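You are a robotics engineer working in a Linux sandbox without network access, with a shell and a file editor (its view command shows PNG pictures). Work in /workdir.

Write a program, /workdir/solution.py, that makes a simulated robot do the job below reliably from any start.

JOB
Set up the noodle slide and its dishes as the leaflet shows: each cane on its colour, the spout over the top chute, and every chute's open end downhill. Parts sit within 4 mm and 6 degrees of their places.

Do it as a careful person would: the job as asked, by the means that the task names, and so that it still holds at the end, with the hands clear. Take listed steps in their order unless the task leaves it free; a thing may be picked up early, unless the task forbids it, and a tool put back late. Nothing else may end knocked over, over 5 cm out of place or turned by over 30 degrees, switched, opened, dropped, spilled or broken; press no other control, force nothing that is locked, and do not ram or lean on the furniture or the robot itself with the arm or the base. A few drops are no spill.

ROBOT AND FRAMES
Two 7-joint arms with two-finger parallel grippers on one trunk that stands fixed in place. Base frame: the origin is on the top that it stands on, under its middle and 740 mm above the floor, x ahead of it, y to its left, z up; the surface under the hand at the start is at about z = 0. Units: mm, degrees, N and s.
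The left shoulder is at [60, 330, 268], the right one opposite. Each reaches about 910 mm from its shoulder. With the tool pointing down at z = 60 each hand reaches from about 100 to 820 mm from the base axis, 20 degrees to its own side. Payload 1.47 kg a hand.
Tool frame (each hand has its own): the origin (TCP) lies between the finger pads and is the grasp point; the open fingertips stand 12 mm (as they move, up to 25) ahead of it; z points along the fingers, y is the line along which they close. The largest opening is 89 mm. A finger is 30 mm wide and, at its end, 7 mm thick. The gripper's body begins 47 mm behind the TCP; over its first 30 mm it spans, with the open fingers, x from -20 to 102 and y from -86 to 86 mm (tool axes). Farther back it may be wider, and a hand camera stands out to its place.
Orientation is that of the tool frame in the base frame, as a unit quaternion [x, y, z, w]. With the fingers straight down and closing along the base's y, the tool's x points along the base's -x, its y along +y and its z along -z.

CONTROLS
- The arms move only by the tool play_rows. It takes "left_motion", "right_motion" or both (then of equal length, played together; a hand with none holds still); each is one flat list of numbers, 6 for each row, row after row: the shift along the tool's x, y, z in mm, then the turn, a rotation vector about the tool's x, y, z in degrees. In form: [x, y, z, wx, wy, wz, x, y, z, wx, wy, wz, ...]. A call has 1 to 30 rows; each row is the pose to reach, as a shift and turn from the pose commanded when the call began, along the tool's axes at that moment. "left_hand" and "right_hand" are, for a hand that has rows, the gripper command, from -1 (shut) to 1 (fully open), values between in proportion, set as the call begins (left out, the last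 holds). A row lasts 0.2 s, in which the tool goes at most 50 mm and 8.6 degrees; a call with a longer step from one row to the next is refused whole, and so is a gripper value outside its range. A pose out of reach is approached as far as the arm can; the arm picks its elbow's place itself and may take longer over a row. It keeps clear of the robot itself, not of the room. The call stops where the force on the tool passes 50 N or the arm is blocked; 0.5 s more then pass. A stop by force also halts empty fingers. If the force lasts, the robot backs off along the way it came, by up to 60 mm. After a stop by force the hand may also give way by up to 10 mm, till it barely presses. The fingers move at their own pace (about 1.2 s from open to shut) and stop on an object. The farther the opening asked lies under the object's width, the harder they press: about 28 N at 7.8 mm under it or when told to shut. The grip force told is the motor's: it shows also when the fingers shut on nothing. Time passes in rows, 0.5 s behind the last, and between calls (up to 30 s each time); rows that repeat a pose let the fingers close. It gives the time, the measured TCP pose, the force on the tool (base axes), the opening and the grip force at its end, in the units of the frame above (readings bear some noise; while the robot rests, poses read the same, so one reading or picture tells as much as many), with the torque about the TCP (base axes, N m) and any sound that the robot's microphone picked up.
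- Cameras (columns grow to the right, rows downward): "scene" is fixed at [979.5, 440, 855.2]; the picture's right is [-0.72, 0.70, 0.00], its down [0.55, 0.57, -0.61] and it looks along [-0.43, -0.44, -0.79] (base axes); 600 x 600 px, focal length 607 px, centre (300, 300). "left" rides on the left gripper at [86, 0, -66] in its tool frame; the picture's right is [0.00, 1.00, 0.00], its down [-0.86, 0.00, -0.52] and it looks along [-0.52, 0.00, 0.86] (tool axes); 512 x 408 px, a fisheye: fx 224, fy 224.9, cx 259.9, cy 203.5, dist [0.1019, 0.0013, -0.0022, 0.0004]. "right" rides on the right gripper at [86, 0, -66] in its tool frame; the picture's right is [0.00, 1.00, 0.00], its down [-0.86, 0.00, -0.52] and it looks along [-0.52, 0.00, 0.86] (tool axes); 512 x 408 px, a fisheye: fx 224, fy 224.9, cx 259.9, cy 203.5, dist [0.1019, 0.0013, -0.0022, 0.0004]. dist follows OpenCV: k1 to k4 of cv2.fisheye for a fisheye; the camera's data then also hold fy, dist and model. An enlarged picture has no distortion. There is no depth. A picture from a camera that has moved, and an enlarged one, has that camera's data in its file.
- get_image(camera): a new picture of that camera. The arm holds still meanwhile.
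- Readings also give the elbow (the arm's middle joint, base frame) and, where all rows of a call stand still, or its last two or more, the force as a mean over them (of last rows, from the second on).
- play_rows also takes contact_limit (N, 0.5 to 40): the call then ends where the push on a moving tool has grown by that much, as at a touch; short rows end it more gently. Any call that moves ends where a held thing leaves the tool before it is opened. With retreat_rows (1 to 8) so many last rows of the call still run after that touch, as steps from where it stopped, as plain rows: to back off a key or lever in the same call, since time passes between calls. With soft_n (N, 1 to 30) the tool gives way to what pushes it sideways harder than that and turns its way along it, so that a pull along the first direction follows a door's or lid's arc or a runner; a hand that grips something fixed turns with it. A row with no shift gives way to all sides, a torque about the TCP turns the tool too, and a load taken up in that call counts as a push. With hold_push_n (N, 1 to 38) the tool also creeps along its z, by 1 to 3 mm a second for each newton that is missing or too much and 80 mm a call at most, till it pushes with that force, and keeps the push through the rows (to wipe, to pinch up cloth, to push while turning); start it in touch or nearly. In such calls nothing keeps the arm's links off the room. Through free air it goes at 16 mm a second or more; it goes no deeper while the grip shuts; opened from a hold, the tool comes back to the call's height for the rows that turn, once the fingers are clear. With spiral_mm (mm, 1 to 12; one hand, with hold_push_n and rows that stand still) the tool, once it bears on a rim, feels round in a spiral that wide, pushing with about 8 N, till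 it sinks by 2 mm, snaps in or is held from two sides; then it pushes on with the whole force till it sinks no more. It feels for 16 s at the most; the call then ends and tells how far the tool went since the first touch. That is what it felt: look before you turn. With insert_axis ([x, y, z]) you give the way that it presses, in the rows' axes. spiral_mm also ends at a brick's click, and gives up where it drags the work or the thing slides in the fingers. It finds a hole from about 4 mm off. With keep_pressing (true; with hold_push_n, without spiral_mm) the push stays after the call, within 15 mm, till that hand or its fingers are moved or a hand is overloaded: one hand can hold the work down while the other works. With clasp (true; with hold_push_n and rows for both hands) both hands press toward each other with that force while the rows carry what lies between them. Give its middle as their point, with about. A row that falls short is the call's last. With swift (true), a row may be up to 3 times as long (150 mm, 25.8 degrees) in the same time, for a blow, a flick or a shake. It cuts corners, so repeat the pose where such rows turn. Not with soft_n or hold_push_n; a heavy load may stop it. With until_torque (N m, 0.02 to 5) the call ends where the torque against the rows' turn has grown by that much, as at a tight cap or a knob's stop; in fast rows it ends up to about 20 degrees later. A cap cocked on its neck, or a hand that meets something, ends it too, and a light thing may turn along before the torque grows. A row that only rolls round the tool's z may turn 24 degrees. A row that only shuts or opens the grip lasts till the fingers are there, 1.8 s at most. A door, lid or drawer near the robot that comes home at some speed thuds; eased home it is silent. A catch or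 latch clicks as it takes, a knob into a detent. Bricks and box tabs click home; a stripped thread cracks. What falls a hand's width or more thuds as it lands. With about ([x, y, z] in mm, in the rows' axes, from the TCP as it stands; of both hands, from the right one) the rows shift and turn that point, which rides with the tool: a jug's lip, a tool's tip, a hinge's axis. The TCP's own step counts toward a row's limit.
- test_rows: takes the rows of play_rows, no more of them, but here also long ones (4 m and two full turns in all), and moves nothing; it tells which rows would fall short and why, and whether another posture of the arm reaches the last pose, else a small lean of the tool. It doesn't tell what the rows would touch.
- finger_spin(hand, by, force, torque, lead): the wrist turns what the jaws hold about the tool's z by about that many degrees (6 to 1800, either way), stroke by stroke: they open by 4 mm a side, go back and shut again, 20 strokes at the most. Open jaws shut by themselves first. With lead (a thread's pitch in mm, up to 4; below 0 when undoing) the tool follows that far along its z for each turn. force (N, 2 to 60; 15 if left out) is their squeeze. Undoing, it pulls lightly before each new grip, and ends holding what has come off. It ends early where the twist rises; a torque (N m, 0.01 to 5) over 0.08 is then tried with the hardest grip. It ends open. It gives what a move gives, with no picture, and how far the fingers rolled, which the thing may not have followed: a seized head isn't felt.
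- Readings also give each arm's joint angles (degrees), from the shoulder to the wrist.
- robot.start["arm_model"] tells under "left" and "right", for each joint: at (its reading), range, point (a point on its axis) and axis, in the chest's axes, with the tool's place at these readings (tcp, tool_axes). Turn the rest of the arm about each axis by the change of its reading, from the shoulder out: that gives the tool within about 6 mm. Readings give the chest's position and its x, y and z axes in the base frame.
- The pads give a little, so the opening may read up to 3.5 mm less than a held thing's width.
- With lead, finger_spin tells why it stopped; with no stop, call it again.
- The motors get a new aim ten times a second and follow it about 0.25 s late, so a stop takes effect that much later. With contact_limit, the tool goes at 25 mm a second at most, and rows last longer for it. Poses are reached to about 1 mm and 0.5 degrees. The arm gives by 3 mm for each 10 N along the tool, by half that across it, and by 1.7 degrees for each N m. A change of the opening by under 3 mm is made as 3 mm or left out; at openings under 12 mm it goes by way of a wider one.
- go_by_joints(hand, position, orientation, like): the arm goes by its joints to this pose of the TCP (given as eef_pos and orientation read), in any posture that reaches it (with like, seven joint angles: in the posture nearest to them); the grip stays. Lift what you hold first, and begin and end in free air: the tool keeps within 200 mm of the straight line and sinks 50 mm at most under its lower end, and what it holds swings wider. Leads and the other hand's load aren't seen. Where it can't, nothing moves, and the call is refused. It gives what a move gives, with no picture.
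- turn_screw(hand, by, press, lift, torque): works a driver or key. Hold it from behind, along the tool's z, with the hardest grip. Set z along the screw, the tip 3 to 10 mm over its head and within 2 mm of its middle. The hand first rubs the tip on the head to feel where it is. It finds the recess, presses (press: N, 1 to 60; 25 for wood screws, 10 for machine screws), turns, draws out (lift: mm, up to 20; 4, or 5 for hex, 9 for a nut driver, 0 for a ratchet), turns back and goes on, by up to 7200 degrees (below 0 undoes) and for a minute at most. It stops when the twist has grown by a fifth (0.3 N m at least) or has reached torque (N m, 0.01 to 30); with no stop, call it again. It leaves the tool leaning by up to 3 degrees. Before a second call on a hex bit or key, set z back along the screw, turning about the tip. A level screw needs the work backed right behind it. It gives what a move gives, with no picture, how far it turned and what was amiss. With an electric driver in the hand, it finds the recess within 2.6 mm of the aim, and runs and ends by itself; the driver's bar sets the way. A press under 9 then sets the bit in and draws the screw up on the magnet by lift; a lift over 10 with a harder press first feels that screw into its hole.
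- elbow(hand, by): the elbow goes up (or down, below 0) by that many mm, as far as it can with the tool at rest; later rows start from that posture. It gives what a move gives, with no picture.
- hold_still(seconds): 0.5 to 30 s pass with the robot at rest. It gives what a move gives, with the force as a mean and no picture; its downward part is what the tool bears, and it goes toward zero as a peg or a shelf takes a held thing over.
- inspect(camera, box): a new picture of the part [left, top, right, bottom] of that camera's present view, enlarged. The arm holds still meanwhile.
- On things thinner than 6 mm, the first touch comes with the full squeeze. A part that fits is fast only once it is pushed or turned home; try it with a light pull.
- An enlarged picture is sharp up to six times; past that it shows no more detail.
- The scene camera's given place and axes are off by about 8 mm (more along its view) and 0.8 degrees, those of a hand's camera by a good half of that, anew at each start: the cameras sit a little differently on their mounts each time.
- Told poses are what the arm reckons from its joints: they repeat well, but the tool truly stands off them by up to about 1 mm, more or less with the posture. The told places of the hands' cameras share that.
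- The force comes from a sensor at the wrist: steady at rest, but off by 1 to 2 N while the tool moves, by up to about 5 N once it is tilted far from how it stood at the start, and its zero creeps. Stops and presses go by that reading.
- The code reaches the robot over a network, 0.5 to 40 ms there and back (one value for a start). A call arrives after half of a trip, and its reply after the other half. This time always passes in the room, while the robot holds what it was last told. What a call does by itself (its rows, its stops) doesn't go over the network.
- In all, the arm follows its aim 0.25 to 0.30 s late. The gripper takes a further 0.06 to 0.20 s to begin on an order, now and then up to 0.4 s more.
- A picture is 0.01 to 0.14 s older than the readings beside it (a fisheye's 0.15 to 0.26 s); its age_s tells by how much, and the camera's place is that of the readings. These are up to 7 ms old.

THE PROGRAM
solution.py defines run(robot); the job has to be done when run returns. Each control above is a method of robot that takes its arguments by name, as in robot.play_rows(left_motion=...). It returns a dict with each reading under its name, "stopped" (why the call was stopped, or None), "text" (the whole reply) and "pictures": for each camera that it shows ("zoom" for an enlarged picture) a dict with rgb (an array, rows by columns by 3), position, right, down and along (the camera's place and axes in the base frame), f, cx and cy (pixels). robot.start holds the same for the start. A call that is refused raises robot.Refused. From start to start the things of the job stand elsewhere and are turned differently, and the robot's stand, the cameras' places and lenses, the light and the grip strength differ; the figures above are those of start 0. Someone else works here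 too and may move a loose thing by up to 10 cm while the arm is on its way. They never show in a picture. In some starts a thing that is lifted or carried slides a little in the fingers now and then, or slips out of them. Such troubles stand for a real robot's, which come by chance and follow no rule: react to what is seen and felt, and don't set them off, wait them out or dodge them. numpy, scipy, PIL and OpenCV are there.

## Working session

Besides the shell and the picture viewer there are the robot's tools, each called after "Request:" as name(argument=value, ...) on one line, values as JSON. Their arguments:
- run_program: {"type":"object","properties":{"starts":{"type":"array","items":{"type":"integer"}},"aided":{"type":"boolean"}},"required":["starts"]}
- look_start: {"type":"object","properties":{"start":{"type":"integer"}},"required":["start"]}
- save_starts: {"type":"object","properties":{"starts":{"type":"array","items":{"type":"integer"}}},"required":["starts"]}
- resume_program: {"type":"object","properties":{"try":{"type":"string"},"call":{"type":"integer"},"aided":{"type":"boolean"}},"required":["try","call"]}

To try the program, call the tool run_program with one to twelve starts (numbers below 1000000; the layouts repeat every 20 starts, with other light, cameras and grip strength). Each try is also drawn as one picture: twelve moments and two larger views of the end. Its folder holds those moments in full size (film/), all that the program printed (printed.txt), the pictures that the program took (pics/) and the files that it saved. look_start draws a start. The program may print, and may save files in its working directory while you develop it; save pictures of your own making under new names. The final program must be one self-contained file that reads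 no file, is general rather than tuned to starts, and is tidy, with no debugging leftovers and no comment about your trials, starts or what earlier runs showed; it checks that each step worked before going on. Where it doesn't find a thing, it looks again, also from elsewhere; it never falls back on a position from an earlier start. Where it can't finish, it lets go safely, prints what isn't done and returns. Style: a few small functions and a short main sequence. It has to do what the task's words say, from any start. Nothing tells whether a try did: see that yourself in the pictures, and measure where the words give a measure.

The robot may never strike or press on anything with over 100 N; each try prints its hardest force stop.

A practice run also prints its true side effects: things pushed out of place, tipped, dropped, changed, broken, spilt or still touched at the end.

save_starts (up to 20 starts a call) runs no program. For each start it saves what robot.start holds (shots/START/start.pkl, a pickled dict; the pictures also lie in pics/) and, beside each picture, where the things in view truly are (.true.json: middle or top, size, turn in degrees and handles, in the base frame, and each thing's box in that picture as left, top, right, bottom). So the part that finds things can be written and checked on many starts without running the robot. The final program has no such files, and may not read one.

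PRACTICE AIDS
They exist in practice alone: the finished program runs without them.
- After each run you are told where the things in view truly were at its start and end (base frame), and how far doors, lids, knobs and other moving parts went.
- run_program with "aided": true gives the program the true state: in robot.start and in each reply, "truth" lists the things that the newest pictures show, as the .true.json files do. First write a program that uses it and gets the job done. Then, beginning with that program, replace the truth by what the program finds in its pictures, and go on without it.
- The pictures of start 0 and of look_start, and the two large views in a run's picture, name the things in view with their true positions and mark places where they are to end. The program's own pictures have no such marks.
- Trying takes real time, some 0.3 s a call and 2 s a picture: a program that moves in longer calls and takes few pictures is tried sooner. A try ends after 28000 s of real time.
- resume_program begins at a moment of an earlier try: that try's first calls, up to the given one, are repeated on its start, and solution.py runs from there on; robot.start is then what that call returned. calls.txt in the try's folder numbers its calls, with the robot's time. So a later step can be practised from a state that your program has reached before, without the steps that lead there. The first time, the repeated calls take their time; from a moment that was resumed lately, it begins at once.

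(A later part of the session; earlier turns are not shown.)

```bash
cd /workdir && cat src/e_plan.py
```

```text
# ---------------------------------------------------------------- planning

AMPLE = 22
BUDGET = 36
BACK_OFF = along_z(-48)
HOVER = 12
Grasp = namedtuple("Grasp", "pose width opening cost")
Plan = namedtuple("Plan", "arm thing at grasp source seat target")


class Seat(Thing):
    """A place for a part: how deep it sinks in there, whether any turn will do, and what speaks against it."""

    def __init__(self, kind, at, depth, any_turn=True, cost=0):
        super().__init__(kind, at)
        self.depth, self.any_turn, self.cost = depth, any_turn, cost

    def goal(self, at):
        return nearest_turn(self.pose, at) if self.any_turn else self.pose

    def holds(self, thing):
        turn = as_row(inv(self.goal(thing.pose)) @ thing.pose)[3:]
        return thing.kind == self.kind and norm(thing.middle - self.middle) < 3.2 and norm(turn) < 4.5


def cloud_of(things):
    points = np.vstack([thing.points[::2] for thing in things])
    return np.float32(points[points[:, 2] > 3])


def clearance(shapes, tools, cloud):
    """The least room, up to AMPLE, between the cloud and the shapes that the tool carries through these poses."""
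    room = AMPLE
    for shape in shapes:
        near = []
        for tool in tools:
            low = apply(tool, shape.middle)[2] - abs(tool[2, :3]) @ shape.half_size - AMPLE
            local = apply(np.float32(inv(tool)), cloud[cloud[:, 2] > low])
            near.append(local[(abs(local - shape.middle) < shape.half_size + AMPLE).all(1)])
        room = shape.distance(np.vstack(near)).min(initial=room)
    return room


def route(arm, start, end, shapes, cloud, lowest=0):
    """The corners of the lowest clear way up, across and down, or None."""
    best, most = None, 8
    for height in np.arange(max(lowest, min(start[2, 3], end[2, 3])), 480, 20):
        rise, fall = arm.raised(start, height), arm.raised(end, height)
        way = np.array([rise, *arm.way(rise, fall, 20)])
        room = clearance(shapes, way, cloud) if lowest or arm.strain(way[2:]).sum() < np.inf else 0
        if room > most:
            best, most = [rise, fall, end], room
        if room == AMPLE:
            break
    return best


@lru_cache(None)
def grasps(kind):
    """Ways to take a part, as poses of the tool in the part's frame; the cost is low for a firm hold."""
    found = []
    for (width, end, length), tilt in itertools.product(HOLDS[kind], (0, 10, 20, 30, 40, 50, 60, 75, 90)):
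        bites = [(2, 10), (5, 6), (10, 6), (10, 10), (14, 14), (20, 6), (20, 18)]
        if tilt >= 30:
            corner_bite = (7 - 15.5 * np.cos(np.radians(tilt))) / np.sin(np.radians(tilt))
            bites += [(down, corner_bite) for down in (25, 45, length / 2)]
        for (down, bite), lean in itertools.product(bites, {tilt, -tilt}):
            tip = along_z(-down) @ pitch(180 + lean) @ along_z(bite)
            x, _, z = apply(inv(tip), grid(0, 0, np.arange(-length, 0))).T
            contact = ((abs(x) < 15) & (z < 0)).sum()
            if contact >= min(length, 15 if width < 10 else 9) and z.min() > -55:
                for play, cost in ((11, 0), (5, 0.5)) if width < 70 else ((4.4, 0),):
                    cost += 60 / np.clip(contact, 8, 12 + length / 3) + tilt / 6 * (width < 10)
                    found.append(Grasp(end @ tip @ along_z(-finger_reach(width)), width, round(width + 2 * play), cost))
    return [grasp for grasp in found if fits_jaws(kind, grasp, grasp.pose)]


def fits_jaws(kind, grasp, tool):
    """Whether the hand, at this pose in a part's frame, is clear of the rest of the part."""
    points = apply(inv(tool), SHAPES[kind].surface[:, :3])
    beside = points[(abs(points[:, 1]) > grasp.width / 2 + 2.5) | (points[:, 2] < -40)]
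    return clearance([hand_shape(grasp.width), hand_shape(grasp.opening), CAMERA_SHAPE], [np.eye(4)], beside) > 2


def effort(arm, tools):
    """What speaks against these poses of the tool, whatever stands about."""
    tilt = angle_between(tools[..., :3, 2], -UP)
    x, y, z = np.moveaxis(tools[..., :3, :] @ (0, 0, -WRIST_DEPTH, 1) - arm.shoulder, -1, 0)
    across = np.degrees(np.arctan2(-arm.side * y, x))
    cost = arm.strain(tools) + (np.clip([tilt / 30, (across - 35) / 15, (-z - 70) / 40], 0, None) ** 2).sum(0)
    return np.where(tilt < 81, cost, np.inf)


def crowding(arm, tool, grasp, cloud):
    """A cost for the lack of room that the arm has at this pose and on its way there."""
    shapes = hand_shape(grasp.opening), CAMERA_SHAPE, hand_shape(grasp.width)
    room = lowest = min(Thing("hand", tool, shape).bottom for shape in shapes)
    if room > 2.5:
        near = cloud[norm(cloud - apply(tool, -150 * UP), axis=1) < 230]
        room = min(room, clearance(shapes, [tool], near))
    if room > 2.5:
        ways = [tool @ BACK_OFF, *(along_z(lift) @ tool @ BACK_OFF for lift in (50, 100)),
                *(along_z(lift) @ tool for lift in (30, 80))]
        limbs = norm(cloud[cloud[:, 2] > 50][::8, None] - arm.limbs(tool), axis=2).min() - 55
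        room = min(room, limbs / 2, clearance(shapes[:2], ways, near))
    return (30 / min(room, 12) - 2.5 + max(20 - lowest, 0) / 8) if room > 2.5 else np.inf


class Stances:
    """An arm's poses at a thing, for each grasp and each turn about the thing's axis, and their costs so far."""

    def __init__(self, arm, thing, at, level, cloud):
        """Among the turns is one with the jaws level for a thing at the pose level."""
        self.arm, self.thing, self.at, self.cloud, self.checked = arm, thing, at, cloud, set()
        first = np.degrees(np.arctan2(level[2, 1], level[2, 0]))
        angles = (0, 180) if thing.kind == "chute" else first + np.arange(0, 360, 15)
        self.tools = at @ [spin(angle) for angle in angles] @ [[grasp.pose] for grasp in grasps(thing.kind)]
        self.costs = effort(arm, self.tools)

    def shun(self, tools):
        for tool in tools:
            change = self.tools - tool
            self.costs += (norm(change[..., :3], axis=(2, 3)) < 0.6) * (2 + 3 * (norm(change[..., 3], axis=2) < 15))

    def check(self, index, turn):
        """Adds the cost of crowding to a pose; tells whether it had that already."""
        if (index, turn) in self.checked:
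            return True
        self.checked.add((index, turn))
        kind, tool, grasp = self.thing.kind, self.tools[index, turn], grasps(self.thing.kind)[index]
        cost = crowding(self.arm, tool, grasp, self.cloud)
        fits = kind not in KEYED or (cost < np.inf and fits_jaws(kind, grasp, inv(self.at) @ tool))
        self.costs[index, turn] += cost if fits else np.inf
        return False


def handlings(arms, choices, seats, things, shunned):
    """Pairs of stances, at a part and at a seat."""
    for arm, thing in itertools.product(arms, choices):
        cloud = cloud_of(other for other in things if other is not thing)
        targets = [Stances(arm, seat, seat.pose, (seat if seat.any_turn else thing).pose, cloud) for seat in seats]
        for end in either_way_up(thing.shape.middle[2])[:1 + ("cane" in thing.kind)]:
            source = Stances(arm, thing, thing.pose @ end, thing.pose @ end, cloud)
            source.shun(shunned)
            yield from ((source, target) for target in targets)


def easiest(source, target, index):
    """The least cost so far of a grasp, and its turns at the source and the target."""
    here, there = source.costs[index], target.costs[index]
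    start, end = (here.argmin(), there.argmin()) if target.thing.any_turn else [(here + there).argmin()] * 2
    return here[start] + there[end] + target.thing.cost + grasps(source.thing.kind)[index].cost, start, end


def choose_plan(arms, choices, seats, things, shunned):
    """The easiest way to bring one of the choices to one of the seats, or None. Shunned poses have failed before."""
    pairs = list(handlings(arms, choices, seats, things, shunned))
    queue = sorted((easiest(*pair, index), number, index) for number, pair in enumerate(pairs)
                   for index in np.flatnonzero(pair[0].costs.min(1) + pair[1].costs.min(1) < BUDGET))
    while queue and queue[0][0][0] < BUDGET:
        (_, start, end), number, index = heapq.heappop(queue)
        source, target = pairs[number]
        if not (source.check(index, start) and target.check(index, end)):
            heapq.heappush(queue, (easiest(source, target, index), number, index))
            continue
        plan = Plan(source.arm, source.thing, source.at, grasps(source.thing.kind)[index],
                    source.tools[index, start], target.thing, target.tools[index, end])
        shapes = hand_shape(plan.grasp.width), CAMERA_SHAPE, plan.thing.shape.moved(inv(plan.source) @ plan.at)
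        if route(plan.arm, plan.source, along_z(plan.seat.depth + HOVER) @ plan.target, shapes, source.cloud):
            return plan
    return None
```

```bash
cd /workdir && cat src/f_table.py
```

```text
# ---------------------------------------------------------------- what is on the table

SURE, LIKELY, DOUBTFUL = 0.65, 0.52, 0.36
MIDDLE = np.array([550.0, -40.0, 0.0])
SIDES = {"dish tray": np.array([470.0, -350.0, 0.0]), "cane tray": np.array([470.0, 270.0, 0.0])}


def attitudes(kind, fallen):
    """Turns in which a part may rest: as it is laid out, or after a fall."""
    if not fallen:
        tilts = [(0, 0), (37, 0), (90, 0)] if kind == "spout" else [(0, 0)]
    elif kind == "chute":
        tilts = itertools.product((0, 35, 70, 95, 135, 180), (-20, 0, 20))
    else:
        tilts = itertools.product(range(0, 91, 15) if "cane" in kind else range(0, 181, 30), [0])
    step = (1100 if fallen else 650) / SHAPES[kind].radius
    return [spin(yaw) @ pose(turn=(slope, 0, 0)) @ pitch(tilt) @ spin(90) for tilt, slope in tilts
            for yaw in spaced(0, 360, step if kind in KEYED else step / (abs(np.sin(np.radians(tilt))) + 1e-3))]


def sight(model, yaws, views, centre, half_width, depth=0):
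    """The best match for a big, level thing near centre, or None; it may seem up to depth off the table."""
    spots = centre * (1, 1, 0) + grid(*[spaced(-half_width, half_width, 5)] * 2, 0)
    things = distinct(guesses(model, [spin(yaw) for yaw in yaws], views, spots), 5)
    for thing in things:
        home_in(thing, views, [], (4, 4, 0.6 * depth, 0.03 * depth, 0.03 * depth, 2))
        fit([thing], views, {thing: (9, 9, depth, 0.05 * depth, 0.05 * depth, 2)}, [])
    rated = {thing: match(thing, views, [])[0] for thing in things}
    return max((thing for thing in things if rated[thing] > 0.42), key=rated.get, default=None)


class Table:
    """What is known to stand on the table: the base with its filled seats, the fixed things and the loose parts."""

    def __init__(self, rig):
        self.rig, self.base, self.fixed = rig, None, {}
        self.seats = [Seat(kind, seat, depth, kind not in KEYED) for kind, seat, depth in STEPS]
        self.built, self.loose, self.hints = [], [], []

    @property
    def things(self):
        return [thing for thing in (self.base, *self.fixed.values()) if thing] + self.built + self.loose

    @property
    def empty(self):
        return [seat for seat in self.seats if seat not in self.built]

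    @property
    def missing(self):
        return Counter(seat.kind for seat in self.empty) - Counter(thing.kind for thing in self.loose)

    def add(self, thing):
        """Notes a part as built if it sits in its seat, else as loose."""
        if "cane" in thing.kind and thing.lean > 90:
            thing.pose = thing.pose @ either_way_up(thing.shape.middle[2])[1]
        seat = next((seat for seat in self.empty if seat.holds(thing)), None)
        (self.built if seat else self.loose).append(seat or thing)

    def remove(self, thing):
        self.built, self.loose = ([known for known in group if known is not thing] for group in (self.built, self.loose))

    def go(self, arm, end):
        """Takes the hand to end: an empty one high over everything, a loaded one low."""
        shapes = [hand_shape(round(arm.opening)), CAMERA_SHAPE]
        shapes += [arm.load.shape.moved(arm.load.pose)] if arm.load else []
        cloud = cloud_of(self.things) if self.base else np.empty((0, 3))
        corners = route(arm, arm.pose, end, shapes, cloud, 0 if arm.load else HEADROOM)
        if not corners:
            raise Setback(f"the {arm.name} hand has no clear way")
        arm.travel(corners)

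    def park(self, but=None):
        for arm in self.rig.arms.values():
            if arm is not but and gap(arm.pose, arm.park) > 20:
                self.go(arm, arm.park)

    def circle(self, centre, radius, angles, lean=0.35, arm=None):
        """Views of a place by a hand's camera, from these sides."""
        arm = arm or min(self.rig.arms.values(), key=lambda a: norm(a.shoulder - centre))
        self.park(but=arm)
        views = []
        for angle, roll in zip(angles, itertools.cycle((50, 150, 240, 150))):
            self.go(arm, arm.viewpoint(centre, lean * spin(angle * arm.side)[:2, 0], roll))
            arm.grip(OPEN)
            views += self.rig.look(ball(centre, radius), arm.name)
        return views

    def look_round(self, centre, radius, angles=(180, 80, -30)):
        self.park()
        return self.rig.look(ball(centre + 30 * UP, radius + 30), "scene") + self.circle(centre, radius, angles)

    def find_base(self):
        for by_hand, centre in itertools.product((False, True), (MIDDLE, *SIDES.values())):
            views = self.circle(centre, 260, [180]) if by_hand else self.rig.look(ball(centre, 260), "scene")
            base = sight(Thing("base"), range(0, 360, 4), views, centre, 150, 20)
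            if base:
                return base
        raise Setback("the base is not to be seen")

    def calibrate(self):
        """Finds the base, and from it how each camera truly sits and how it renders colours."""
        base = self.find_base()
        yaw, centre = as_row(base.pose)[5], base.middle * (1, 1, 0)
        views = self.rig.look(ball(centre, 200), "scene")
        views += [view for arm in self.rig.arms.values() for view in self.circle(centre, 175, (180, 90, 0), arm=arm)]
        sighted = {view: sight(base, [yaw], [view], centre, 60, 20) for view in views}
        marks = grid((-100, 0, 100), (-80, 0, 80), BOARD_TOP)
        pixels = {view: view.project(apply(thing.pose, marks)) for view, thing in sighted.items() if thing}
        if len({view.camera for view in pixels}) < 3:
            raise Setback("a camera does not show the base")
        play = {camera.mount: (6, 6, 15, 0.7, 0.7, 0.7) for camera in self.rig.cameras.values()}

        def misfit(values):
            base.pose = pose(centre + (*values[:2], 0)) @ spin(yaw + values[2])
            for mount, row in zip(play, values[3:].reshape(3, 6) * list(play.values())):
                mount.pose = pose(row[:3], row[3:])
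            return np.r_[np.ravel([v.project(apply(base.pose, marks)) - seen for v, seen in pixels.items()]), values[3:]]

        misfit(least_squares(misfit, np.zeros(21)).x)
        play.update({view.offset: (0.5, 0.5, 0.5, 0.1, 0.1, 0.1) for view in views[1:]})
        fit([base], pixels, {base: (5, 5, 0, 0, 0, 2), **play}, [], (2, 2, 1.5, 1, 1))
        rings = apply(base.pose, np.vstack([(x, y, BOARD_TOP + 6) + (RING_BORE[kind] + 2) * radials(20, 4)
                                            for kind in RINGS for x, y in RINGS[kind]]))
        for view in pixels:
            view.camera.cream = np.median(tints(view.sample(view.project(rings)[None])[0]), 0)
        self.set_base(base.pose)

    def set_base(self, at):
        self.base = Thing("base", at)
        for seat, step in zip(self.seats, STEPS):
            seat.pose = at @ step.seat
        for thing in self.loose:
            self.remove(thing)
            self.add(thing)

    def find_leaflet(self):
        self.park()
        behind = self.base.middle * (0.4, 1, 1)
        views = self.rig.look(ball(behind + 100 * UP, 400), "scene")
        views += [view for arm in self.rig.arms.values()
                  for view in self.circle(behind + (50, 150 * arm.side, 0), 260, [50], 0.6, arm)]
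        leaflet = sight(Thing("leaflet"), np.arange(-30, 31, 1.5), views, behind, 220, 20)
        if not leaflet:
            raise Setback("the leaflet is not to be seen")
        return leaflet

    def survey(self):
        self.park()
        self.calibrate()
        self.fixed["leaflet"] = self.find_leaflet()
        for tray, side in SIDES.items():
            views = self.look_round(side, 260)
            self.fixed[tray] = sight(Thing(tray), np.arange(-30, 31, 1.5), views, side, 150)
            self.search(views, side, 290, fallen=False)

    def study(self, thing):
        """Looks closely at a thing from several sides, and tells whether it is there."""
        angles, lean = ((0, 90, 180, 270), 0.7) if thing.lean > 15 else ((130, 0), 0.45)
        views = self.circle(thing.middle, thing.shape.radius + 20, angles, lean)
        views += self.rig.look(ball(thing.middle, thing.shape.radius + 20), "scene")
        return pin_down(thing, views, self.things) > LIKELY

    def spots(self, centre, radius, fallen):
        """Where round centre a part may rest; one that has fallen may lie on top of anything."""
        spots = centre * (1, 1, 0) + grid(*[spaced(-radius, radius, 7 if fallen else 5)] * 2, 3)
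        if fallen:
            cloud = cloud_of([self.base, *self.built, *self.loose])
            above = np.vstack([spots + height * UP for height in range(7, 210, 7)])
            spots = np.vstack([spots, above[(KDTree(cloud).query(above, distance_upper_bound=25)[0] < 25) | (above[:, 2] < 22)]])
        return spots[spots[:, 0] > 170]

    def search(self, views, centre, radius, fallen):
        """Looks in the views for the missing parts round centre."""
        spots = self.spots(centre, radius, fallen)
        for keyed in (False, True):
            found = []
            for kind, count in self.missing.items():
                if (kind in KEYED) == keyed or (keyed and not fallen):
                    guessed = guesses(Thing(kind), attitudes(kind, fallen), views, spots, self.things)
                    if fallen:
                        guessed = [(home_in(thing, views, self.things, (5, 5, 5, *thing.shape.turns(8).clip(0, 15))), thing)
                                   for thing in distinct(guessed, 20, self.things)]
                    found += distinct(guessed, count + 3, self.things)
            for thing in sorted(found, key=lambda thing: -pin_down(thing, views, self.things)):
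                if self.missing[thing.kind] and not thing.clashes(self.things) and self.confirm(thing, views):
                    self.add(thing)

    def confirm(self, thing, views):
        score, shown = match(thing, views, self.things)
        return (score > SURE and shown > 2.5 and thing.lean < 15) or (score > 0.47 and self.study(thing))

    def complete(self):
        """Searches till no part is missing: near where one was lost, then all over the table from other sides."""
        rounds = [(hint * (1, 1, 0), 150, (180, 80, -30)) for hint in self.hints]
        near = self.hints[0] if self.hints else MIDDLE
        rounds += [(place, 220, (120, 20, -100)) for place in sorted(grid((350, 600), (-400, -40, 320), 0),
                                                                    key=lambda place: norm(place - near))]
        for centre, radius, angles in rounds:
            if self.missing:
                self.search(self.look_round(centre, radius + 30, angles), centre, radius, fallen=True)
        self.hints = []

    def recheck(self, thing):
        """Looks whether a part is still about where it was."""
        self.remove(thing)
        seen = thing.copy()
        if self.study(seen):
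            self.add(seen)
        else:
            self.hints.append(thing.middle)

    def follow_base(self, views):
        """Finds the base again, with all that is built on it; it slides easily."""
        into = inv(self.base.pose)
        whole = Thing("base", self.base.pose, Shape(
            [solid.moved(into @ thing.pose) for thing in (self.base, *self.built) for solid in thing.shape.solids], 3.5))
        home_in(whole, views, self.loose, (2, 2, 0, 0, 0, 1), (2, 1))
        fit([whole], views, {whole: (3, 3, 0, 0, 0, 1)}, self.loose)
        if match(whole, views, self.loose)[0] < DOUBTFUL:
            views = self.look_round(whole.middle, 260)
            whole = sight(whole, as_row(whole.pose)[5] + np.arange(-45, 46, 3), views, whole.middle, 140)
        if not whole:
            raise Setback("the base is not to be seen")
        self.set_base(whole.pose)

    def watch(self):
        """Checks that everything is still where it was, and finds what is not."""
        self.park()
        views = self.rig.look(ball(self.base.middle + 70 * UP, 210), "scene")
        self.follow_base(views)
        views += [view for side in SIDES.values() if any(norm(thing.middle - side) < 320 for thing in self.loose)
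                  for view in self.rig.look(ball(side + 30 * UP, 290), "scene")]
        for thing in self.built + self.loose:
            score, shown = match(thing, views, self.things)
            if shown > 0.4 and score < DOUBTFUL:
                self.recheck(thing)
        self.complete()

    def review(self):
        """Measures each built part once more, from several sides."""
        views = self.look_round(self.base.middle + 40 * UP, 190)
        fit([self.base, *self.built], views, {view.offset: (1.5, 1.5, 1, 0.15, 0.15, 0.15) for view in views}, self.things)
        for seat in self.built:
            seen = seat.copy()
            score = pin_down(seen, views, [thing for thing in self.things if thing is not seat])
            if score < LIKELY or not seat.holds(seen):
                self.recheck(seat)

    def align(self, thing, views, slack=3):
        """Fits a part and the views together, so that it is known against what it is to sit on."""
        play = {view.offset: (1.5, 1.5, 1, 0.15, 0.15, 0.15) for view in views}
        others = [*self.things, thing]
        on_base = self.base.shape.distance(apply(inv(self.base.pose), [thing.middle * (1, 1, 0)]))[0] < 1
        anchors = [self.base, *self.built] if on_base else [self.fixed[tray] for tray in SIDES if self.fixed[tray]]
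        anchors = [anchor for anchor in anchors if anchor.kind != "basket"]
        fit(anchors, views, play, others, (3, 2, 1.5))
        score = pin_down(thing, views, others, slack, alikes=False)
        fit([*anchors, thing], views, {thing: (2, 2, 2, 1.5, 1.5, 3), **play}, others, (1.5, 1, 0.8, 0.6))
        in_place = not on_base or sum(evidence(anchor, views, others) for anchor in anchors) > 0
        return max(score, match(thing, views, others)[0]) if in_place else 0
```

```bash
cd /workdir && cat src/g_steps.py; cat dev/debug.py; cat tmp/t3.py
```

```text
# ---------------------------------------------------------------- the steps

def rests(table, thing, tilt, cost):
    """Free places on the trays where a part can be stood or laid, at this tilt, for a new grasp."""
    others = [other for other in table.things if other is not thing]
    if thing.kind in SOCKETS and not tilt:
        tray = table.fixed[TRAYS[thing.kind]]
        seats = [Seat(thing.kind, tray.pose @ socket @ spin(angle), PIN_LENGTH, thing.kind == "spout", cost)
                 for socket in SOCKETS[thing.kind] for angle in (0, 180) if tray]
        cloud = cloud_of(other for other in others if other is not tray)
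        yield from (seat for seat in seats if clearance([seat.shape], [seat.pose], cloud) > 5)
        return
    cloud = cloud_of(others)
    low, tall = (KDTree(cloud[cloud[:, 2] > height, :2]) for height in (TRAY_TOP + 1, 25))
    trays = filter(None, map(table.fixed.get, SIDES))
    for tray, x, yaw in itertools.product(trays, (-100, 0, 100), range(90, 271, 45) if tilt else [0]):
        attitude = spin(yaw) @ pitch(tilt) @ spin(90)
        spots = apply(tray.pose, grid(spaced(x - 45, x + 45, 10), spaced(-100, 100, 10), TRAY_TOP))
        outlines = (spots[:, None] + thing.resting(attitude, 0 * UP).points[:60])[..., :2]
        floor, room = (tree.query(outlines)[0].min(1) for tree in (low, tall))
        best = (floor.clip(0, 15) + room.clip(0, 150) / 15 - 30 * (norm((spots - thing.middle)[:, :2], axis=1) < 50)).argmax()
        if room[best] > 25 and (floor[best] > 6 or tilt):
            at = thing.resting(attitude, spots[best]).pose
            yield Seat(thing.kind, at, 36 if tilt else 10, cost=cost + 4 * (floor[best] <= 6))


def options(table, seat):
    """Parts and where they might go next, best first.

    A part that can't go straight to its seat is stood or laid down in the open; so is one that is in the way.
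    """
    def aside(thing):
        return [thing], [*rests(table, thing, 0, 0), *rests(table, thing, 40 if thing.kind == "lid" else 85, 8)]

    def distance(thing, other):
        return other.shape.distance(apply(inv(other.pose), thing.points[:100] * (1, 1, 0))).min()

    strays = [thing for thing in table.loose if distance(thing, table.base) <= 0]
    yield from (aside(thing) for thing in strays if thing.kind != seat.kind)
    parts = [thing for thing in table.loose if thing.kind == seat.kind]
    fallen = [thing for thing in parts if thing.lean > 15 or thing in strays]
    for thing in fallen:
        seats = [seat, *rests(table, thing, 0, 6)]
        seats += [Seat(seat.kind, seat.pose, seat.depth, cost=4)] if seat.kind == "spout" and thing.lean > 15 else []
        yield [thing], seats
        yield aside(thing)
    yield parts, [seat]
    for part in parts:
        near = sorted(table.loose, key=lambda thing: norm(thing.middle - part.middle))
        yield from (aside(thing) for thing in near if norm(thing.middle - part.middle) < 170 and thing not in fallen)


def plan_move(table, seat, shunned):
    for choices, seats in options(table, seat):
        plan = choose_plan(table.rig.arms.values(), choices, seats, table.things, shunned)
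        if plan:
            return plan
    raise Setback("it is not to be found" if table.missing[seat.kind] else "no hand can take it")


def sighted(table, plan, *camera_names):
    """The pose in which the hand, close to the part, sees it; None if it is not about where the plan has it."""
    seen = plan.thing.copy(plan.at)
    views = table.rig.look(seen.around(25), *camera_names)
    score = pin_down(seen, views, [thing for thing in table.things if thing is not plan.thing], 3, alikes=False)
    at = seen.pose if seen.kind in KEYED else nearest_turn(seen.pose, plan.at)
    source = at @ inv(plan.at) @ plan.source
    return at if score > DOUBTFUL and is_near(source, plan.source, 7, 12) else None


def pick(table, plan):
    arm, thing, grasp = plan.arm, plan.thing, plan.grasp
    table.park(but=arm)
    arm.grip(grasp.opening)
    table.go(arm, plan.source @ BACK_OFF)
    at = sighted(table, plan, arm.name, "scene")
    if at is None:
        table.recheck(thing)
        raise Setback("it was not where it had been seen")
    source = at @ inv(plan.at) @ plan.source
    arm.slide(source @ BACK_OFF)
    between_fingers = arm.slide(source, 5, contact_limit=4) and sighted(table, plan, arm.name) is not None
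    if between_fingers:
        arm.grip(0)
    if not between_fingers or not max(grasp.width - 5, 1) < arm.opening < grasp.width + 3:
        let_go(arm, grasp)
        table.recheck(thing)
        raise Setback("the fingers did not get hold of it")
    table.remove(thing)
    arm.load, arm.load_width = thing.copy(inv(source) @ at), arm.opening
    arm.slide(along_z(24) @ arm.pose, 6)


def line_up(table, arm, seat):
    """Brings the part in the hand over its seat by sight; gives the pose of the tool that seats it."""
    for slack in (3, 6, 9, 3, 3):
        held = arm.load.copy(arm.pose @ arm.load.pose)
        if table.align(held, table.rig.look(held.around(45), arm.name, "scene"), slack) < DOUBTFUL:
            continue
        arm.load.pose = inv(arm.pose) @ held.pose
        target = seat.goal(held.pose) @ inv(arm.load.pose)
        hover = along_z(seat.depth + HOVER) @ target
        if is_near(hover, arm.pose, 4, 3.5):
            return target
        arm.slide(hover)
    raise Setback("it can't be lined up with its seat")


def hook_in(arm, target):
    """Sets the basin's far edge against the inside of its ring and levels it there; held by its wall, it would tip."""
    goal = target @ arm.load.pose
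    away = unit((goal - target)[:3, 3] * (1, 1, 0))
    edge = goal[:3, 3] + RING_BORE["basin"] * away
    over, *inside = (pose(edge + out * away + height * UP, tilt * np.cross(UP, away)) @ pose(-edge) @ target
                     for out, height, tilt in ((-4, 10, 6), (-4, 6, 6), (-3, 3, 6), (-1, 2.5, 6), (1, 2, 6),
                                               (1.3, 2, 4.5), (1.3, 2, 3), (1.3, 2, 1.5), (1, 2, 0), (0, 2, 0)))
    arm.slide(over)
    arm.follow(inside, contact_limit=12)


def sink(arm, seat, target):
    """Lowers the part till it touches, and tells whether it went into its seat; if not, lifts it off again."""
    arm.slide(along_z(seat.depth + 4) @ target)
    if seat.kind == "basin":
        hook_in(arm, target)
    touched = not arm.slide(along_z(-7) @ target, 1.5, contact_limit=6)
    if touched and arm.pose[2, 3] - target[2, 3] < seat.depth / 2:
        return True
    arm.slide(along_z(seat.depth + 4) @ target, 5)
    return False


def insert(table, plan):
    """Carries the part to its seat and feels for it, in ever wider circles round where it is seen."""
    arm, seat, hover = plan.arm, plan.seat, along_z(plan.seat.depth + HOVER)
    table.go(arm, hover @ plan.target)
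    for radius in np.array([1, 2, 3]) * (0.7 if seat.depth < PIN_LENGTH else 1.5):
        target = line_up(table, arm, seat)
        shifts = [0 * UP] + [radius * spin(angle)[:3, 0] for angle in (0, 120, 240, 60, 180, 300)]
        if any(sink(arm, seat, pose(shift) @ target) for shift in shifts):
            return
        arm.slide(hover @ target)
    raise Setback("it does not go into its seat")


def let_go(arm, grasp):
    """Opens the fingers and draws them back; gives the part that they held."""
    thing = arm.load and arm.load.copy(arm.pose @ arm.load.pose)
    arm.load = None
    arm.grip(grasp.opening)
    arm.slide(arm.pose @ BACK_OFF, 12)
    return thing


def put_back(table, plan):
    """Sets the part down where it came from or, failing that, where the hand is."""
    arm = plan.arm
    with suppress(Setback):
        table.go(arm, along_z(24) @ nearest_turn(plan.at, plan.source @ arm.load.pose) @ inv(arm.load.pose))
    if arm.load:
        height = arm.load.copy(arm.pose @ arm.load.pose).bottom
        arm.slide(along_z(-height - 3) @ arm.pose, 2, contact_limit=6)
        table.recheck(let_go(arm, plan.grasp))


def advance(table, seat, shunned):
    """Makes one move towards filling the seat, and checks where the part has ended up."""
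    plan = plan_move(table, seat, shunned)
    shunned.append(plan.source)
    try:
        pick(table, plan)
        insert(table, plan)
    except Setback:
        table.hints.append(plan.arm.pose[:3, 3])
        if plan.arm.load:
            put_back(table, plan)
        raise
    thing = let_go(plan.arm, plan.grasp)
    seen = thing.copy()
    if table.align(seen, table.rig.look(seen.around(35), plan.arm.name, "scene")) > DOUBTFUL and seat.holds(seen):
        table.add(seen)
    else:
        table.recheck(thing)


def attempt(what, action, *arguments, tries=1):
    """Tells whether the action worked at one of these tries."""
    for _ in range(tries):
        try:
            action(*arguments)
            return True
        except Setback as setback:
            print(f"{what}: {setback}")
    return False


def build(table):
    """Fills the seats in the leaflet's order, till all are seen to be filled or one has used up its tries."""
    tries, shunned = Counter(), defaultdict(list)
    while attempt("looking round", table.watch, tries=3):
        if not table.empty:
            attempt("last look", table.review, tries=3)
        seat = next(iter(table.empty), None)
        if not seat or tries[seat] == 12:
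            return
        tries[seat] += 1
        attempt(seat.kind, advance, table, seat, shunned[seat])


def run(robot):
    table = Table(Rig(robot))
    if attempt("survey", table.survey, tries=4):
        build(table)
    attempt("parking", table.park, tries=3)
    print("Not done: " + ", ".join(seat.kind for seat in table.empty) if table.empty else "The noodle slide is set up.")


# ---- debug wrapper
import pickle as _pk, time as _tm, traceback as _tb
np.set_printoptions(precision=1,suppress=True,linewidth=250)
_LOG=open('log.txt','w');_D={'views':[],'snaps':[]};_G={}
def _log(*a): _LOG.write(' '.join('%.2f'%x if isinstance(x,float) else str(x) for x in a)+'\n');_LOG.flush()
def _row(M): return np.r_[M[:3,3],np.degrees(M[:2,2]),np.degrees(np.arctan2(M[1,0],M[0,0]))]
def _true(t):
    c=[x for x in _G.get('truth',[]) if x['name'].replace(' banded','').endswith(t.kind)]
    if not c: return ''
    x=min(c,key=lambda x:norm(x['centre']-t.middle));return f"true-est {np.r_[x['centre'][:2]-t.middle[:2],x['foot_top_z'][0]-t.bottom]} tilt {x['tilt']} yaw {x['yaw']}"
def _fmt(x):
    if isinstance(x,Thing): return f'<{x.kind} {_row(x.pose)} {_true(x)}>'
    if isinstance(x,View): return f'v{x.n}'
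    if isinstance(x,Arm): return x.name
    if isinstance(x,Plan): return f'PLAN {x.arm.name} {_fmt(x.thing)} open {x.grasp.opening} gcost {x.grasp.cost:.1f} g {x.grasp.pose[:3,3]} src {_row(x.source)} roll {x.arm.roll(x.source):.0f} dst {_row(x.target)} roll {x.arm.roll(x.target):.0f}'
    if isinstance(x,Step): return x.kind
    if isinstance(x,np.ndarray): return str(_row(x) if x.shape==(4,4) else x)
    if isinstance(x,list): return ','.join(map(_fmt,x)) if x and isinstance(x[0],View) else ''
    if isinstance(x,Table): return ''
    return '%.2f'%x if isinstance(x,float) else str(x)
def _snap(name,a):
    T=_G.get('table');vs=[x for x in a if isinstance(x,list) and x and isinstance(x[0],View)]
    _D['snaps'].append(dict(name=name,views=[(v.n,v.pose.copy()) for v in (vs[0] if vs else [])],args=[(x.kind,x.pose.copy()) for x in a if isinstance(x,Thing)],built=[(t.kind,t.pose.copy()) for t in T.built],loose=[(t.kind,t.pose.copy()) for t in T.loose],cams={k:(c.mount.pose.copy(),c.cream,c.seat) for k,c in T.rig.cameras.items()},call=_G.get('n')))
    return len(_D['snaps'])-1
def _wrap(owner,name,enter=False,quiet=lambda:False):
    f=owner[name] if isinstance(owner,dict) else getattr(owner,name)
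    def g(*a,**k):
        if isinstance(a[0],Table): _G['table']=a[0]
        if quiet(): return f(*a,**k)
        t0=_tm.process_time();n=_snap(name,a);_G.setdefault('stack',[]).append(name)
        if enter: _log('>>',name,f's{n}','call',_G.get('n'),*map(_fmt,a))
        try: r=f(*a,**k)
        except Setback as e: _log('!!',name,e);raise
        finally: _G['stack'].pop()
        if not enter or r is not None: _log('  =',name,f's{n}-{_snap(name+" end",a)}',*map(_fmt,a),'->',_fmt(r),'cpu %.1f'%(_tm.process_time()-t0))
        return r
    owner.__setitem__(name,g) if isinstance(owner,dict) else setattr(owner,name,g)
for _n in('search','study','survey','watch'):_wrap(Table,_n,True)
for _n in('align','calibrate'):_wrap(Table,_n)
for _n in('try_step','put_back'):_wrap(globals(),_n,True)
_wrap(globals(),'plan_step');_wrap(globals(),'pin_down',quiet=lambda:_G['stack'][-1:] in(['align'],['search']))
_is=is_seated
def is_seated(t,g):
    r=_is(t,g);_log('  = seated',t.kind,r,_row(inv(g)@t.pose));return r
_co=Table.complete
def _complete(self,*a):
    old=list(self.loose);_co(self,*a)
    for t in self.things:
        if t not in old and (len(old)<2 or t in self.loose):_log('  + ',_fmt(t))
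    if self.missing:_log('  MISSING',self.missing)
Table.complete=_complete
_vi=View.__init__
def _vinit(self,picture,camera,parts):
    _vi(self,picture,camera,parts);self.n=len(_D['views'])
    _D['views'].append(dict(pic={**picture,'rgb':cv2.imencode('.png',picture['rgb'])[1]},cream=camera.cream,cam=_G['cam'],parts=[(p.kind,p.pose,p.shape.solids[-1].low[1]*2) for p in parts]))
View.__init__=_vinit
_rc=Rig.call
def _call(self,control,**k):
    r=_rc(self,control,**k);_G['n']=_G.get('n',0)+1
    if control=='inspect':
        _G['cam']=k['camera'];_G['truth']=r.get('truth',[])+[x for x in _G.get('truth',[]) if x['t']==self.state['t'] or len(_G['table'].loose)<2]
        for x in _G['truth']:x.setdefault('t',self.state['t'])
        return r
    h=k.get('hand') or ('left' if 'left_motion' in k else 'right');a=self.arms[h]
    _log('    .',_G['n'],r['t'],h[0],control if control!='play_rows' else len(k[h+'_motion'])//6,*[x for x in k if 'motion' not in x and 'axis' not in x],_row(a.pose),'F',np.array(r[h+'_force']),'w',str(a.opening),'el',round(r[h+'_elbow'][2]),np.int32(r[h+'_joint angles']),r['stopped'] or '',*[f'{x}={r[x]}' for x in r if x not in self.robot.start and 'allow a turn' not in x and 'mean force' not in x])
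    return r
Rig.call=_call
_af=Arm.follow
def _follow(self,poses,**o):
    r=_af(self,poses,**o)
    if poses and (not r or self.load) and not any('hand' in x for x in o):_log('        miss',r,(self.pose-poses[-1])[:3,3],as_row(self.pose@inv(poses[-1]))[3:])
    return r
Arm.follow=_follow
_run=run
def run(robot):
    t0=_tm.time()
    try:_run(robot)
    except Exception:_log(_tb.format_exc());print(_tb.format_exc()[-600:])
    finally:
        _log('END cpu',_tm.process_time(),'real',_tm.time()-t0)
        T=_G['table']
        if T.built:_D['final']=robot.inspect(camera='scene',box=T.rig.cameras['scene'].box(np.eye(4),ball(T.built[0].middle+90*UP,215)))['pictures']['zoom']['rgb']
        _pk.dump(_D,open('log.pkl','wb'))
from off import *
class R: start=pickle.load(open('shots/0/start.pkl','rb'))
print({k:Counter(g.width for g in grasps(k)).most_common() for k in HOLDS})
for s in map(int,sys.argv[1:]):
    T=Table(Rig(R));tr=truth(s);T.set_base(tr[0].pose);T.fixed={'leaflet':Thing('leaflet',pose((320,-40,4))),'dish tray':Thing('dish tray',pose((555,-315,0))),'cane tray':Thing('cane tray',pose((555,275,0)))};T.loose=tr[1:]+[Thing('white cane',pose((440,-230,6))),Thing('spout',pose((300,-320,21))@spin(200+50*s)@pitch(90)@spin(71))]
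    t1=time.time()
    for st in T.seats:
        t0=time.time()
        try:p=plan_move(T,st,[])
        except Setback as e: print(s,st.kind,e);break
        cl=cloud_of(t for t in T.things if t is not p.thing)
        if len(sys.argv)==2 or p.seat is not st or sum(effort(p.arm,x)+crowding(p.arm,x,p.grasp,cl) for x in(p.source,p.target))>5: print(s,'%.1fs'%(time.time()-t0),pstr(p,T))
        T.remove(p.thing);T.built.append(st)
    print(s,'total %.0f'%(time.time()-t1))
```

```bash
cd /workdir && sed -n '/def grasps/,/^def effort/p' tmp/src_011/e_plan.py; grep -n "HOLDS" -A6 tmp/src_011/b_parts.py | head -30; cat dev/off.py; cat lg; cat dev/snap.py
```

```text
def grasps(kind):
    """Ways to take a part, as poses of the tool in the part's frame; the cost is low for a firm hold."""
    found = []
    for (width, offset, low, high), tilt in itertools.product(HOLDS[kind], (0, 10, 20, 30, 40, 50, 60, 75, 90)):
        bites = [(2, 10), (5, 6), (10, 6), (10, 10), (14, 14), (20, 6), (20, 18)] + [((high - low) / 2, 6)] * (tilt > 45)
        for (down, bite), lean in itertools.product(bites, {tilt, -tilt}):
            tip = pose((0, offset, high - down)) @ pitch(180 + lean) @ along_z(bite)
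            x, _, z = apply(inv(tip), grid(0, offset, np.arange(low, high))).T
            contact = ((abs(x) < 15) & (z < 0)).sum()
            if contact > 8 and z.min() > -55:
                for play, cost in ((11, 0), (5, 0.5)) if width < 70 else ((4.4, 0),):
                    cost += 60 / min(contact, 12 + (high - low) / 3) + tilt * offset / 250
                    found.append(Grasp(tip @ along_z(-finger_reach(width)), width, round(width + 2 * play), cost))
    return [grasp for grasp in found if fits_jaws(kind, grasp, np.eye(4))]


def fits_jaws(kind, grasp, turn):
    """Whether the fingers are clear of the rest of the part."""
    points = apply(inv(turn @ grasp.pose), SHAPES[kind].surface[:, :3])
    beside = points[abs(points[:, 1]) > grasp.width / 2 + 2.5]
    return clearance([hand_shape(grasp.width), hand_shape(grasp.opening)], [np.eye(4)], beside) > 3


def effort(arm, tools):
96:HOLDS = {"basin": [(6, 45.3, 15, 34)], "basket": [(80, 0, 17, 44)], "cup": [(46, 0, 0, 46)], "pot": [(38, 0, 0, 32)],
97-         "lid": [(14, 0, 12, 27)], "chute": [(40, 0, 36, 52)], "spout": [(42, 0, 12, 58)],
98-         **{colour + " cane": [(24, 0, 0, length)] for colour, length in CANE_LENGTH.items()}}
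99-CAMERA_SHAPE = Shape([Solid("any", (0, -8, -132), (80, 8, -88)), Solid("any", (73, -16, -106), (112, 16, -60))], 5)
100-
101-
102-def finger_reach(opening):
import pickle,json,time,glob,sys
for f in sorted(glob.glob('/workdir/src/*.py')): exec(compile(open(f).read(),f,'exec'))
from show import mont
np.set_printoptions(precision=2,suppress=True,linewidth=170)
def toolpose(st,h): return pose(st[h+'_eef_pos'],Rotation.from_quat(st[h+'_orientation']).as_rotvec(degrees=True))
def truth(s):
    seen={}
    for c in ['scene','left','right']:
        for t in json.load(open(f'/workdir/shots/{s%20}/pics/000_{c}.true.json'))['things']: seen[(t['name'],tuple(t['centre']))]=t
    out=[]
    for t in seen.values():
        k=t['name'].replace(' banded','');k=k if 'cane' in k else k.split()[-1]
        out.append(Thing(k,pose((*t['centre'][:2],t['foot_top_z'][0]),(0,0,t['yaw']))))
    return out
def loadviews(run):
    L=pickle.load(open(f'/workdir/runs/{run}/log.pkl','rb'));S=pickle.load(open('/workdir/shots/0/start.pkl','rb'));C={k:Camera(p,np.eye(4)) for k,p in S['pictures'].items()};M={k:C[k].mount for k in('left','right','scene')};Vs=[]
    for l in L:
        v=View(l['pic'],C[l['cam']],[Thing('hand',toolpose(l['st'],h),hand_shape(round(l['st'][h+'_gripper_width']))) for h in('left','right')]+[Thing('camera',toolpose(l['st'],h),CAMERA_SHAPE) for h in('left','right') if h!=l['cam']])
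        v.cam,v.tag,v.rgb=l['cam'],l['tag'],l['pic']['rgb'];Vs.append(v)
    return Vs,M
def draw(v,things,k=2,crop=None,size=None):
    im=cv2.resize(np.uint8(v.image),None,fx=k,fy=k,interpolation=cv2.INTER_CUBIC)
    for t in things:
        rows,_=seen_rows(t,v,t.shape.outline(apply(inv(t.pose),v.eye)),things)
        for u in (v.project(apply(t.pose,rows[:,:3]))+.5)*k-.5: cv2.circle(im,(int(u[0]*16),int(u[1]*16)),10,(255,0,255),-1,cv2.LINE_AA,4)
    if crop is not None:
        u=v.project(crop)*k;h=int(size*v.scale(crop)*k);im=cv2.getRectSubPix(im,(2*h,2*h),tuple(map(float,u)))
    return im
class Run:
    def __init__(s,name):
        s.D=pickle.load(open(f'/workdir/runs/{name}/log.pkl','rb'));s.S=pickle.load(open('/workdir/shots/0/start.pkl','rb'))
    def at(s,i,views=None):
        sn=s.D['snaps'][i];s.cams={}
        for k,(m,cr,seat) in sn['cams'].items():
            c=s.cams[k]=Camera(s.S['pictures'][k],np.eye(4));c.mount.pose=m;c.cream=cr;c.seat=seat
        s.built,s.loose,s.args=[[Thing(*x) for x in sn[k]] for k in('built','loose','args')];s.things=s.built+s.loose
        s.views=[s.view(n,p) for n,p in sn['views']] if views is None else [s.view(n) for n in views]
        return s
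    def view(s,n,p=None):
        d=s.D['views'][n];pic={**d['pic'],'rgb':cv2.imdecode(d['pic']['rgb'],1)}
        v=View(pic,s.cams[d['cam']],[Thing(k,q,hand_shape(round(o)) if k=='hand' else CAMERA_SHAPE) for k,q,o in d['parts']]);v.n=n;v.rgb=pic['rgb'];v.cam=d['cam']
        if p is not None:v.offset.pose=inv(v.pose)@p
        return v
    def table(s):
        class R: start=s.S
        T=Table(Rig(R));T.rig.cameras=s.cams
        for t in s.things:
            if t.kind=='base':T.set_base(t.pose)
            elif t.kind=='leaflet' or 'tray' in t.kind:T.fixed[t.kind]=t
            else:T.add(t)
        return T
def _row(M): return np.r_[M[:3,3],np.degrees(np.arcsin(M[:2,2].clip(-1,1)))].round()
def pstr(p,T):
    cl=cloud_of(t for t in T.things if t is not p.thing)
    return f'{p.thing.kind} {p.arm.name} w{p.grasp.width}/{p.grasp.opening} c{p.grasp.cost:.1f} {_row(p.source)} r{p.arm.roll(p.source):.0f} -> {_row(p.target)} r{p.arm.roll(p.target):.0f} seat c{p.seat.cost} lean {p.seat.lean:.0f} '+' '.join('e%.1f c%.1f'%(effort(p.arm,x),crowding(p.arm,x,p.grasp,cl)) for x in(p.source,p.target))
#!/bin/bash
# lg RUN -> setbacks with line numbers ; lg RUN a b [width] -> those lines
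f(){ sed -E 's/ +/ /g; s/\[ /[/g; s/ \]/]/g; s/(left|right) joints allow.*//; s/\. /  /g; s/\.\]/]/g; s/ +/ /g; s/ \((left|right) hand\): the force on the tool changed.*/ touch/; s/contact_limit/cl/; s/hand position like orientation//; s/true-est/te/; s/ cpu [0-9.]+//' /workdir/runs/$1/log.txt; }
if [ -z "$2" ]; then f $1 | grep -n '!!\|END\|MISSING\|Error\|>> try_step' | sed -E 's/>> try_step s[0-9]+ call [0-9]+//; s/try_step//' | cut -c1-90 | tr '\n' ';'; echo; elif [ "$2" = all ]; then f $1; else f $1 | sed -n "$2,$3p" | cut -c1-${4:-150}; fi
from off import *
# snap.py run cols size snap[:views,..] ...
r=Run(sys.argv[1]);ims=[];lab=[]
for a in sys.argv[4:]:
    if '_' in a: r=Run(a);continue
    if a=='f': ims.append(r.D['final']);lab.append(a);continue
    i,_,vs=a.partition(':');r.at(int(i),[int(x) for x in vs.split(',')] if vs else None)
    T=r.args+[t for t in r.things if all(t.kind!=x.kind or gap(t.pose,x.pose)>15 for x in r.args)]
    for v in r.views: ims.append(draw(v,T,int(sys.argv[3])/v.size[0]));lab.append(f's{i} v{v.n}')
mont(ims,int(sys.argv[2]),int(sys.argv[3]),labels=lab)
```

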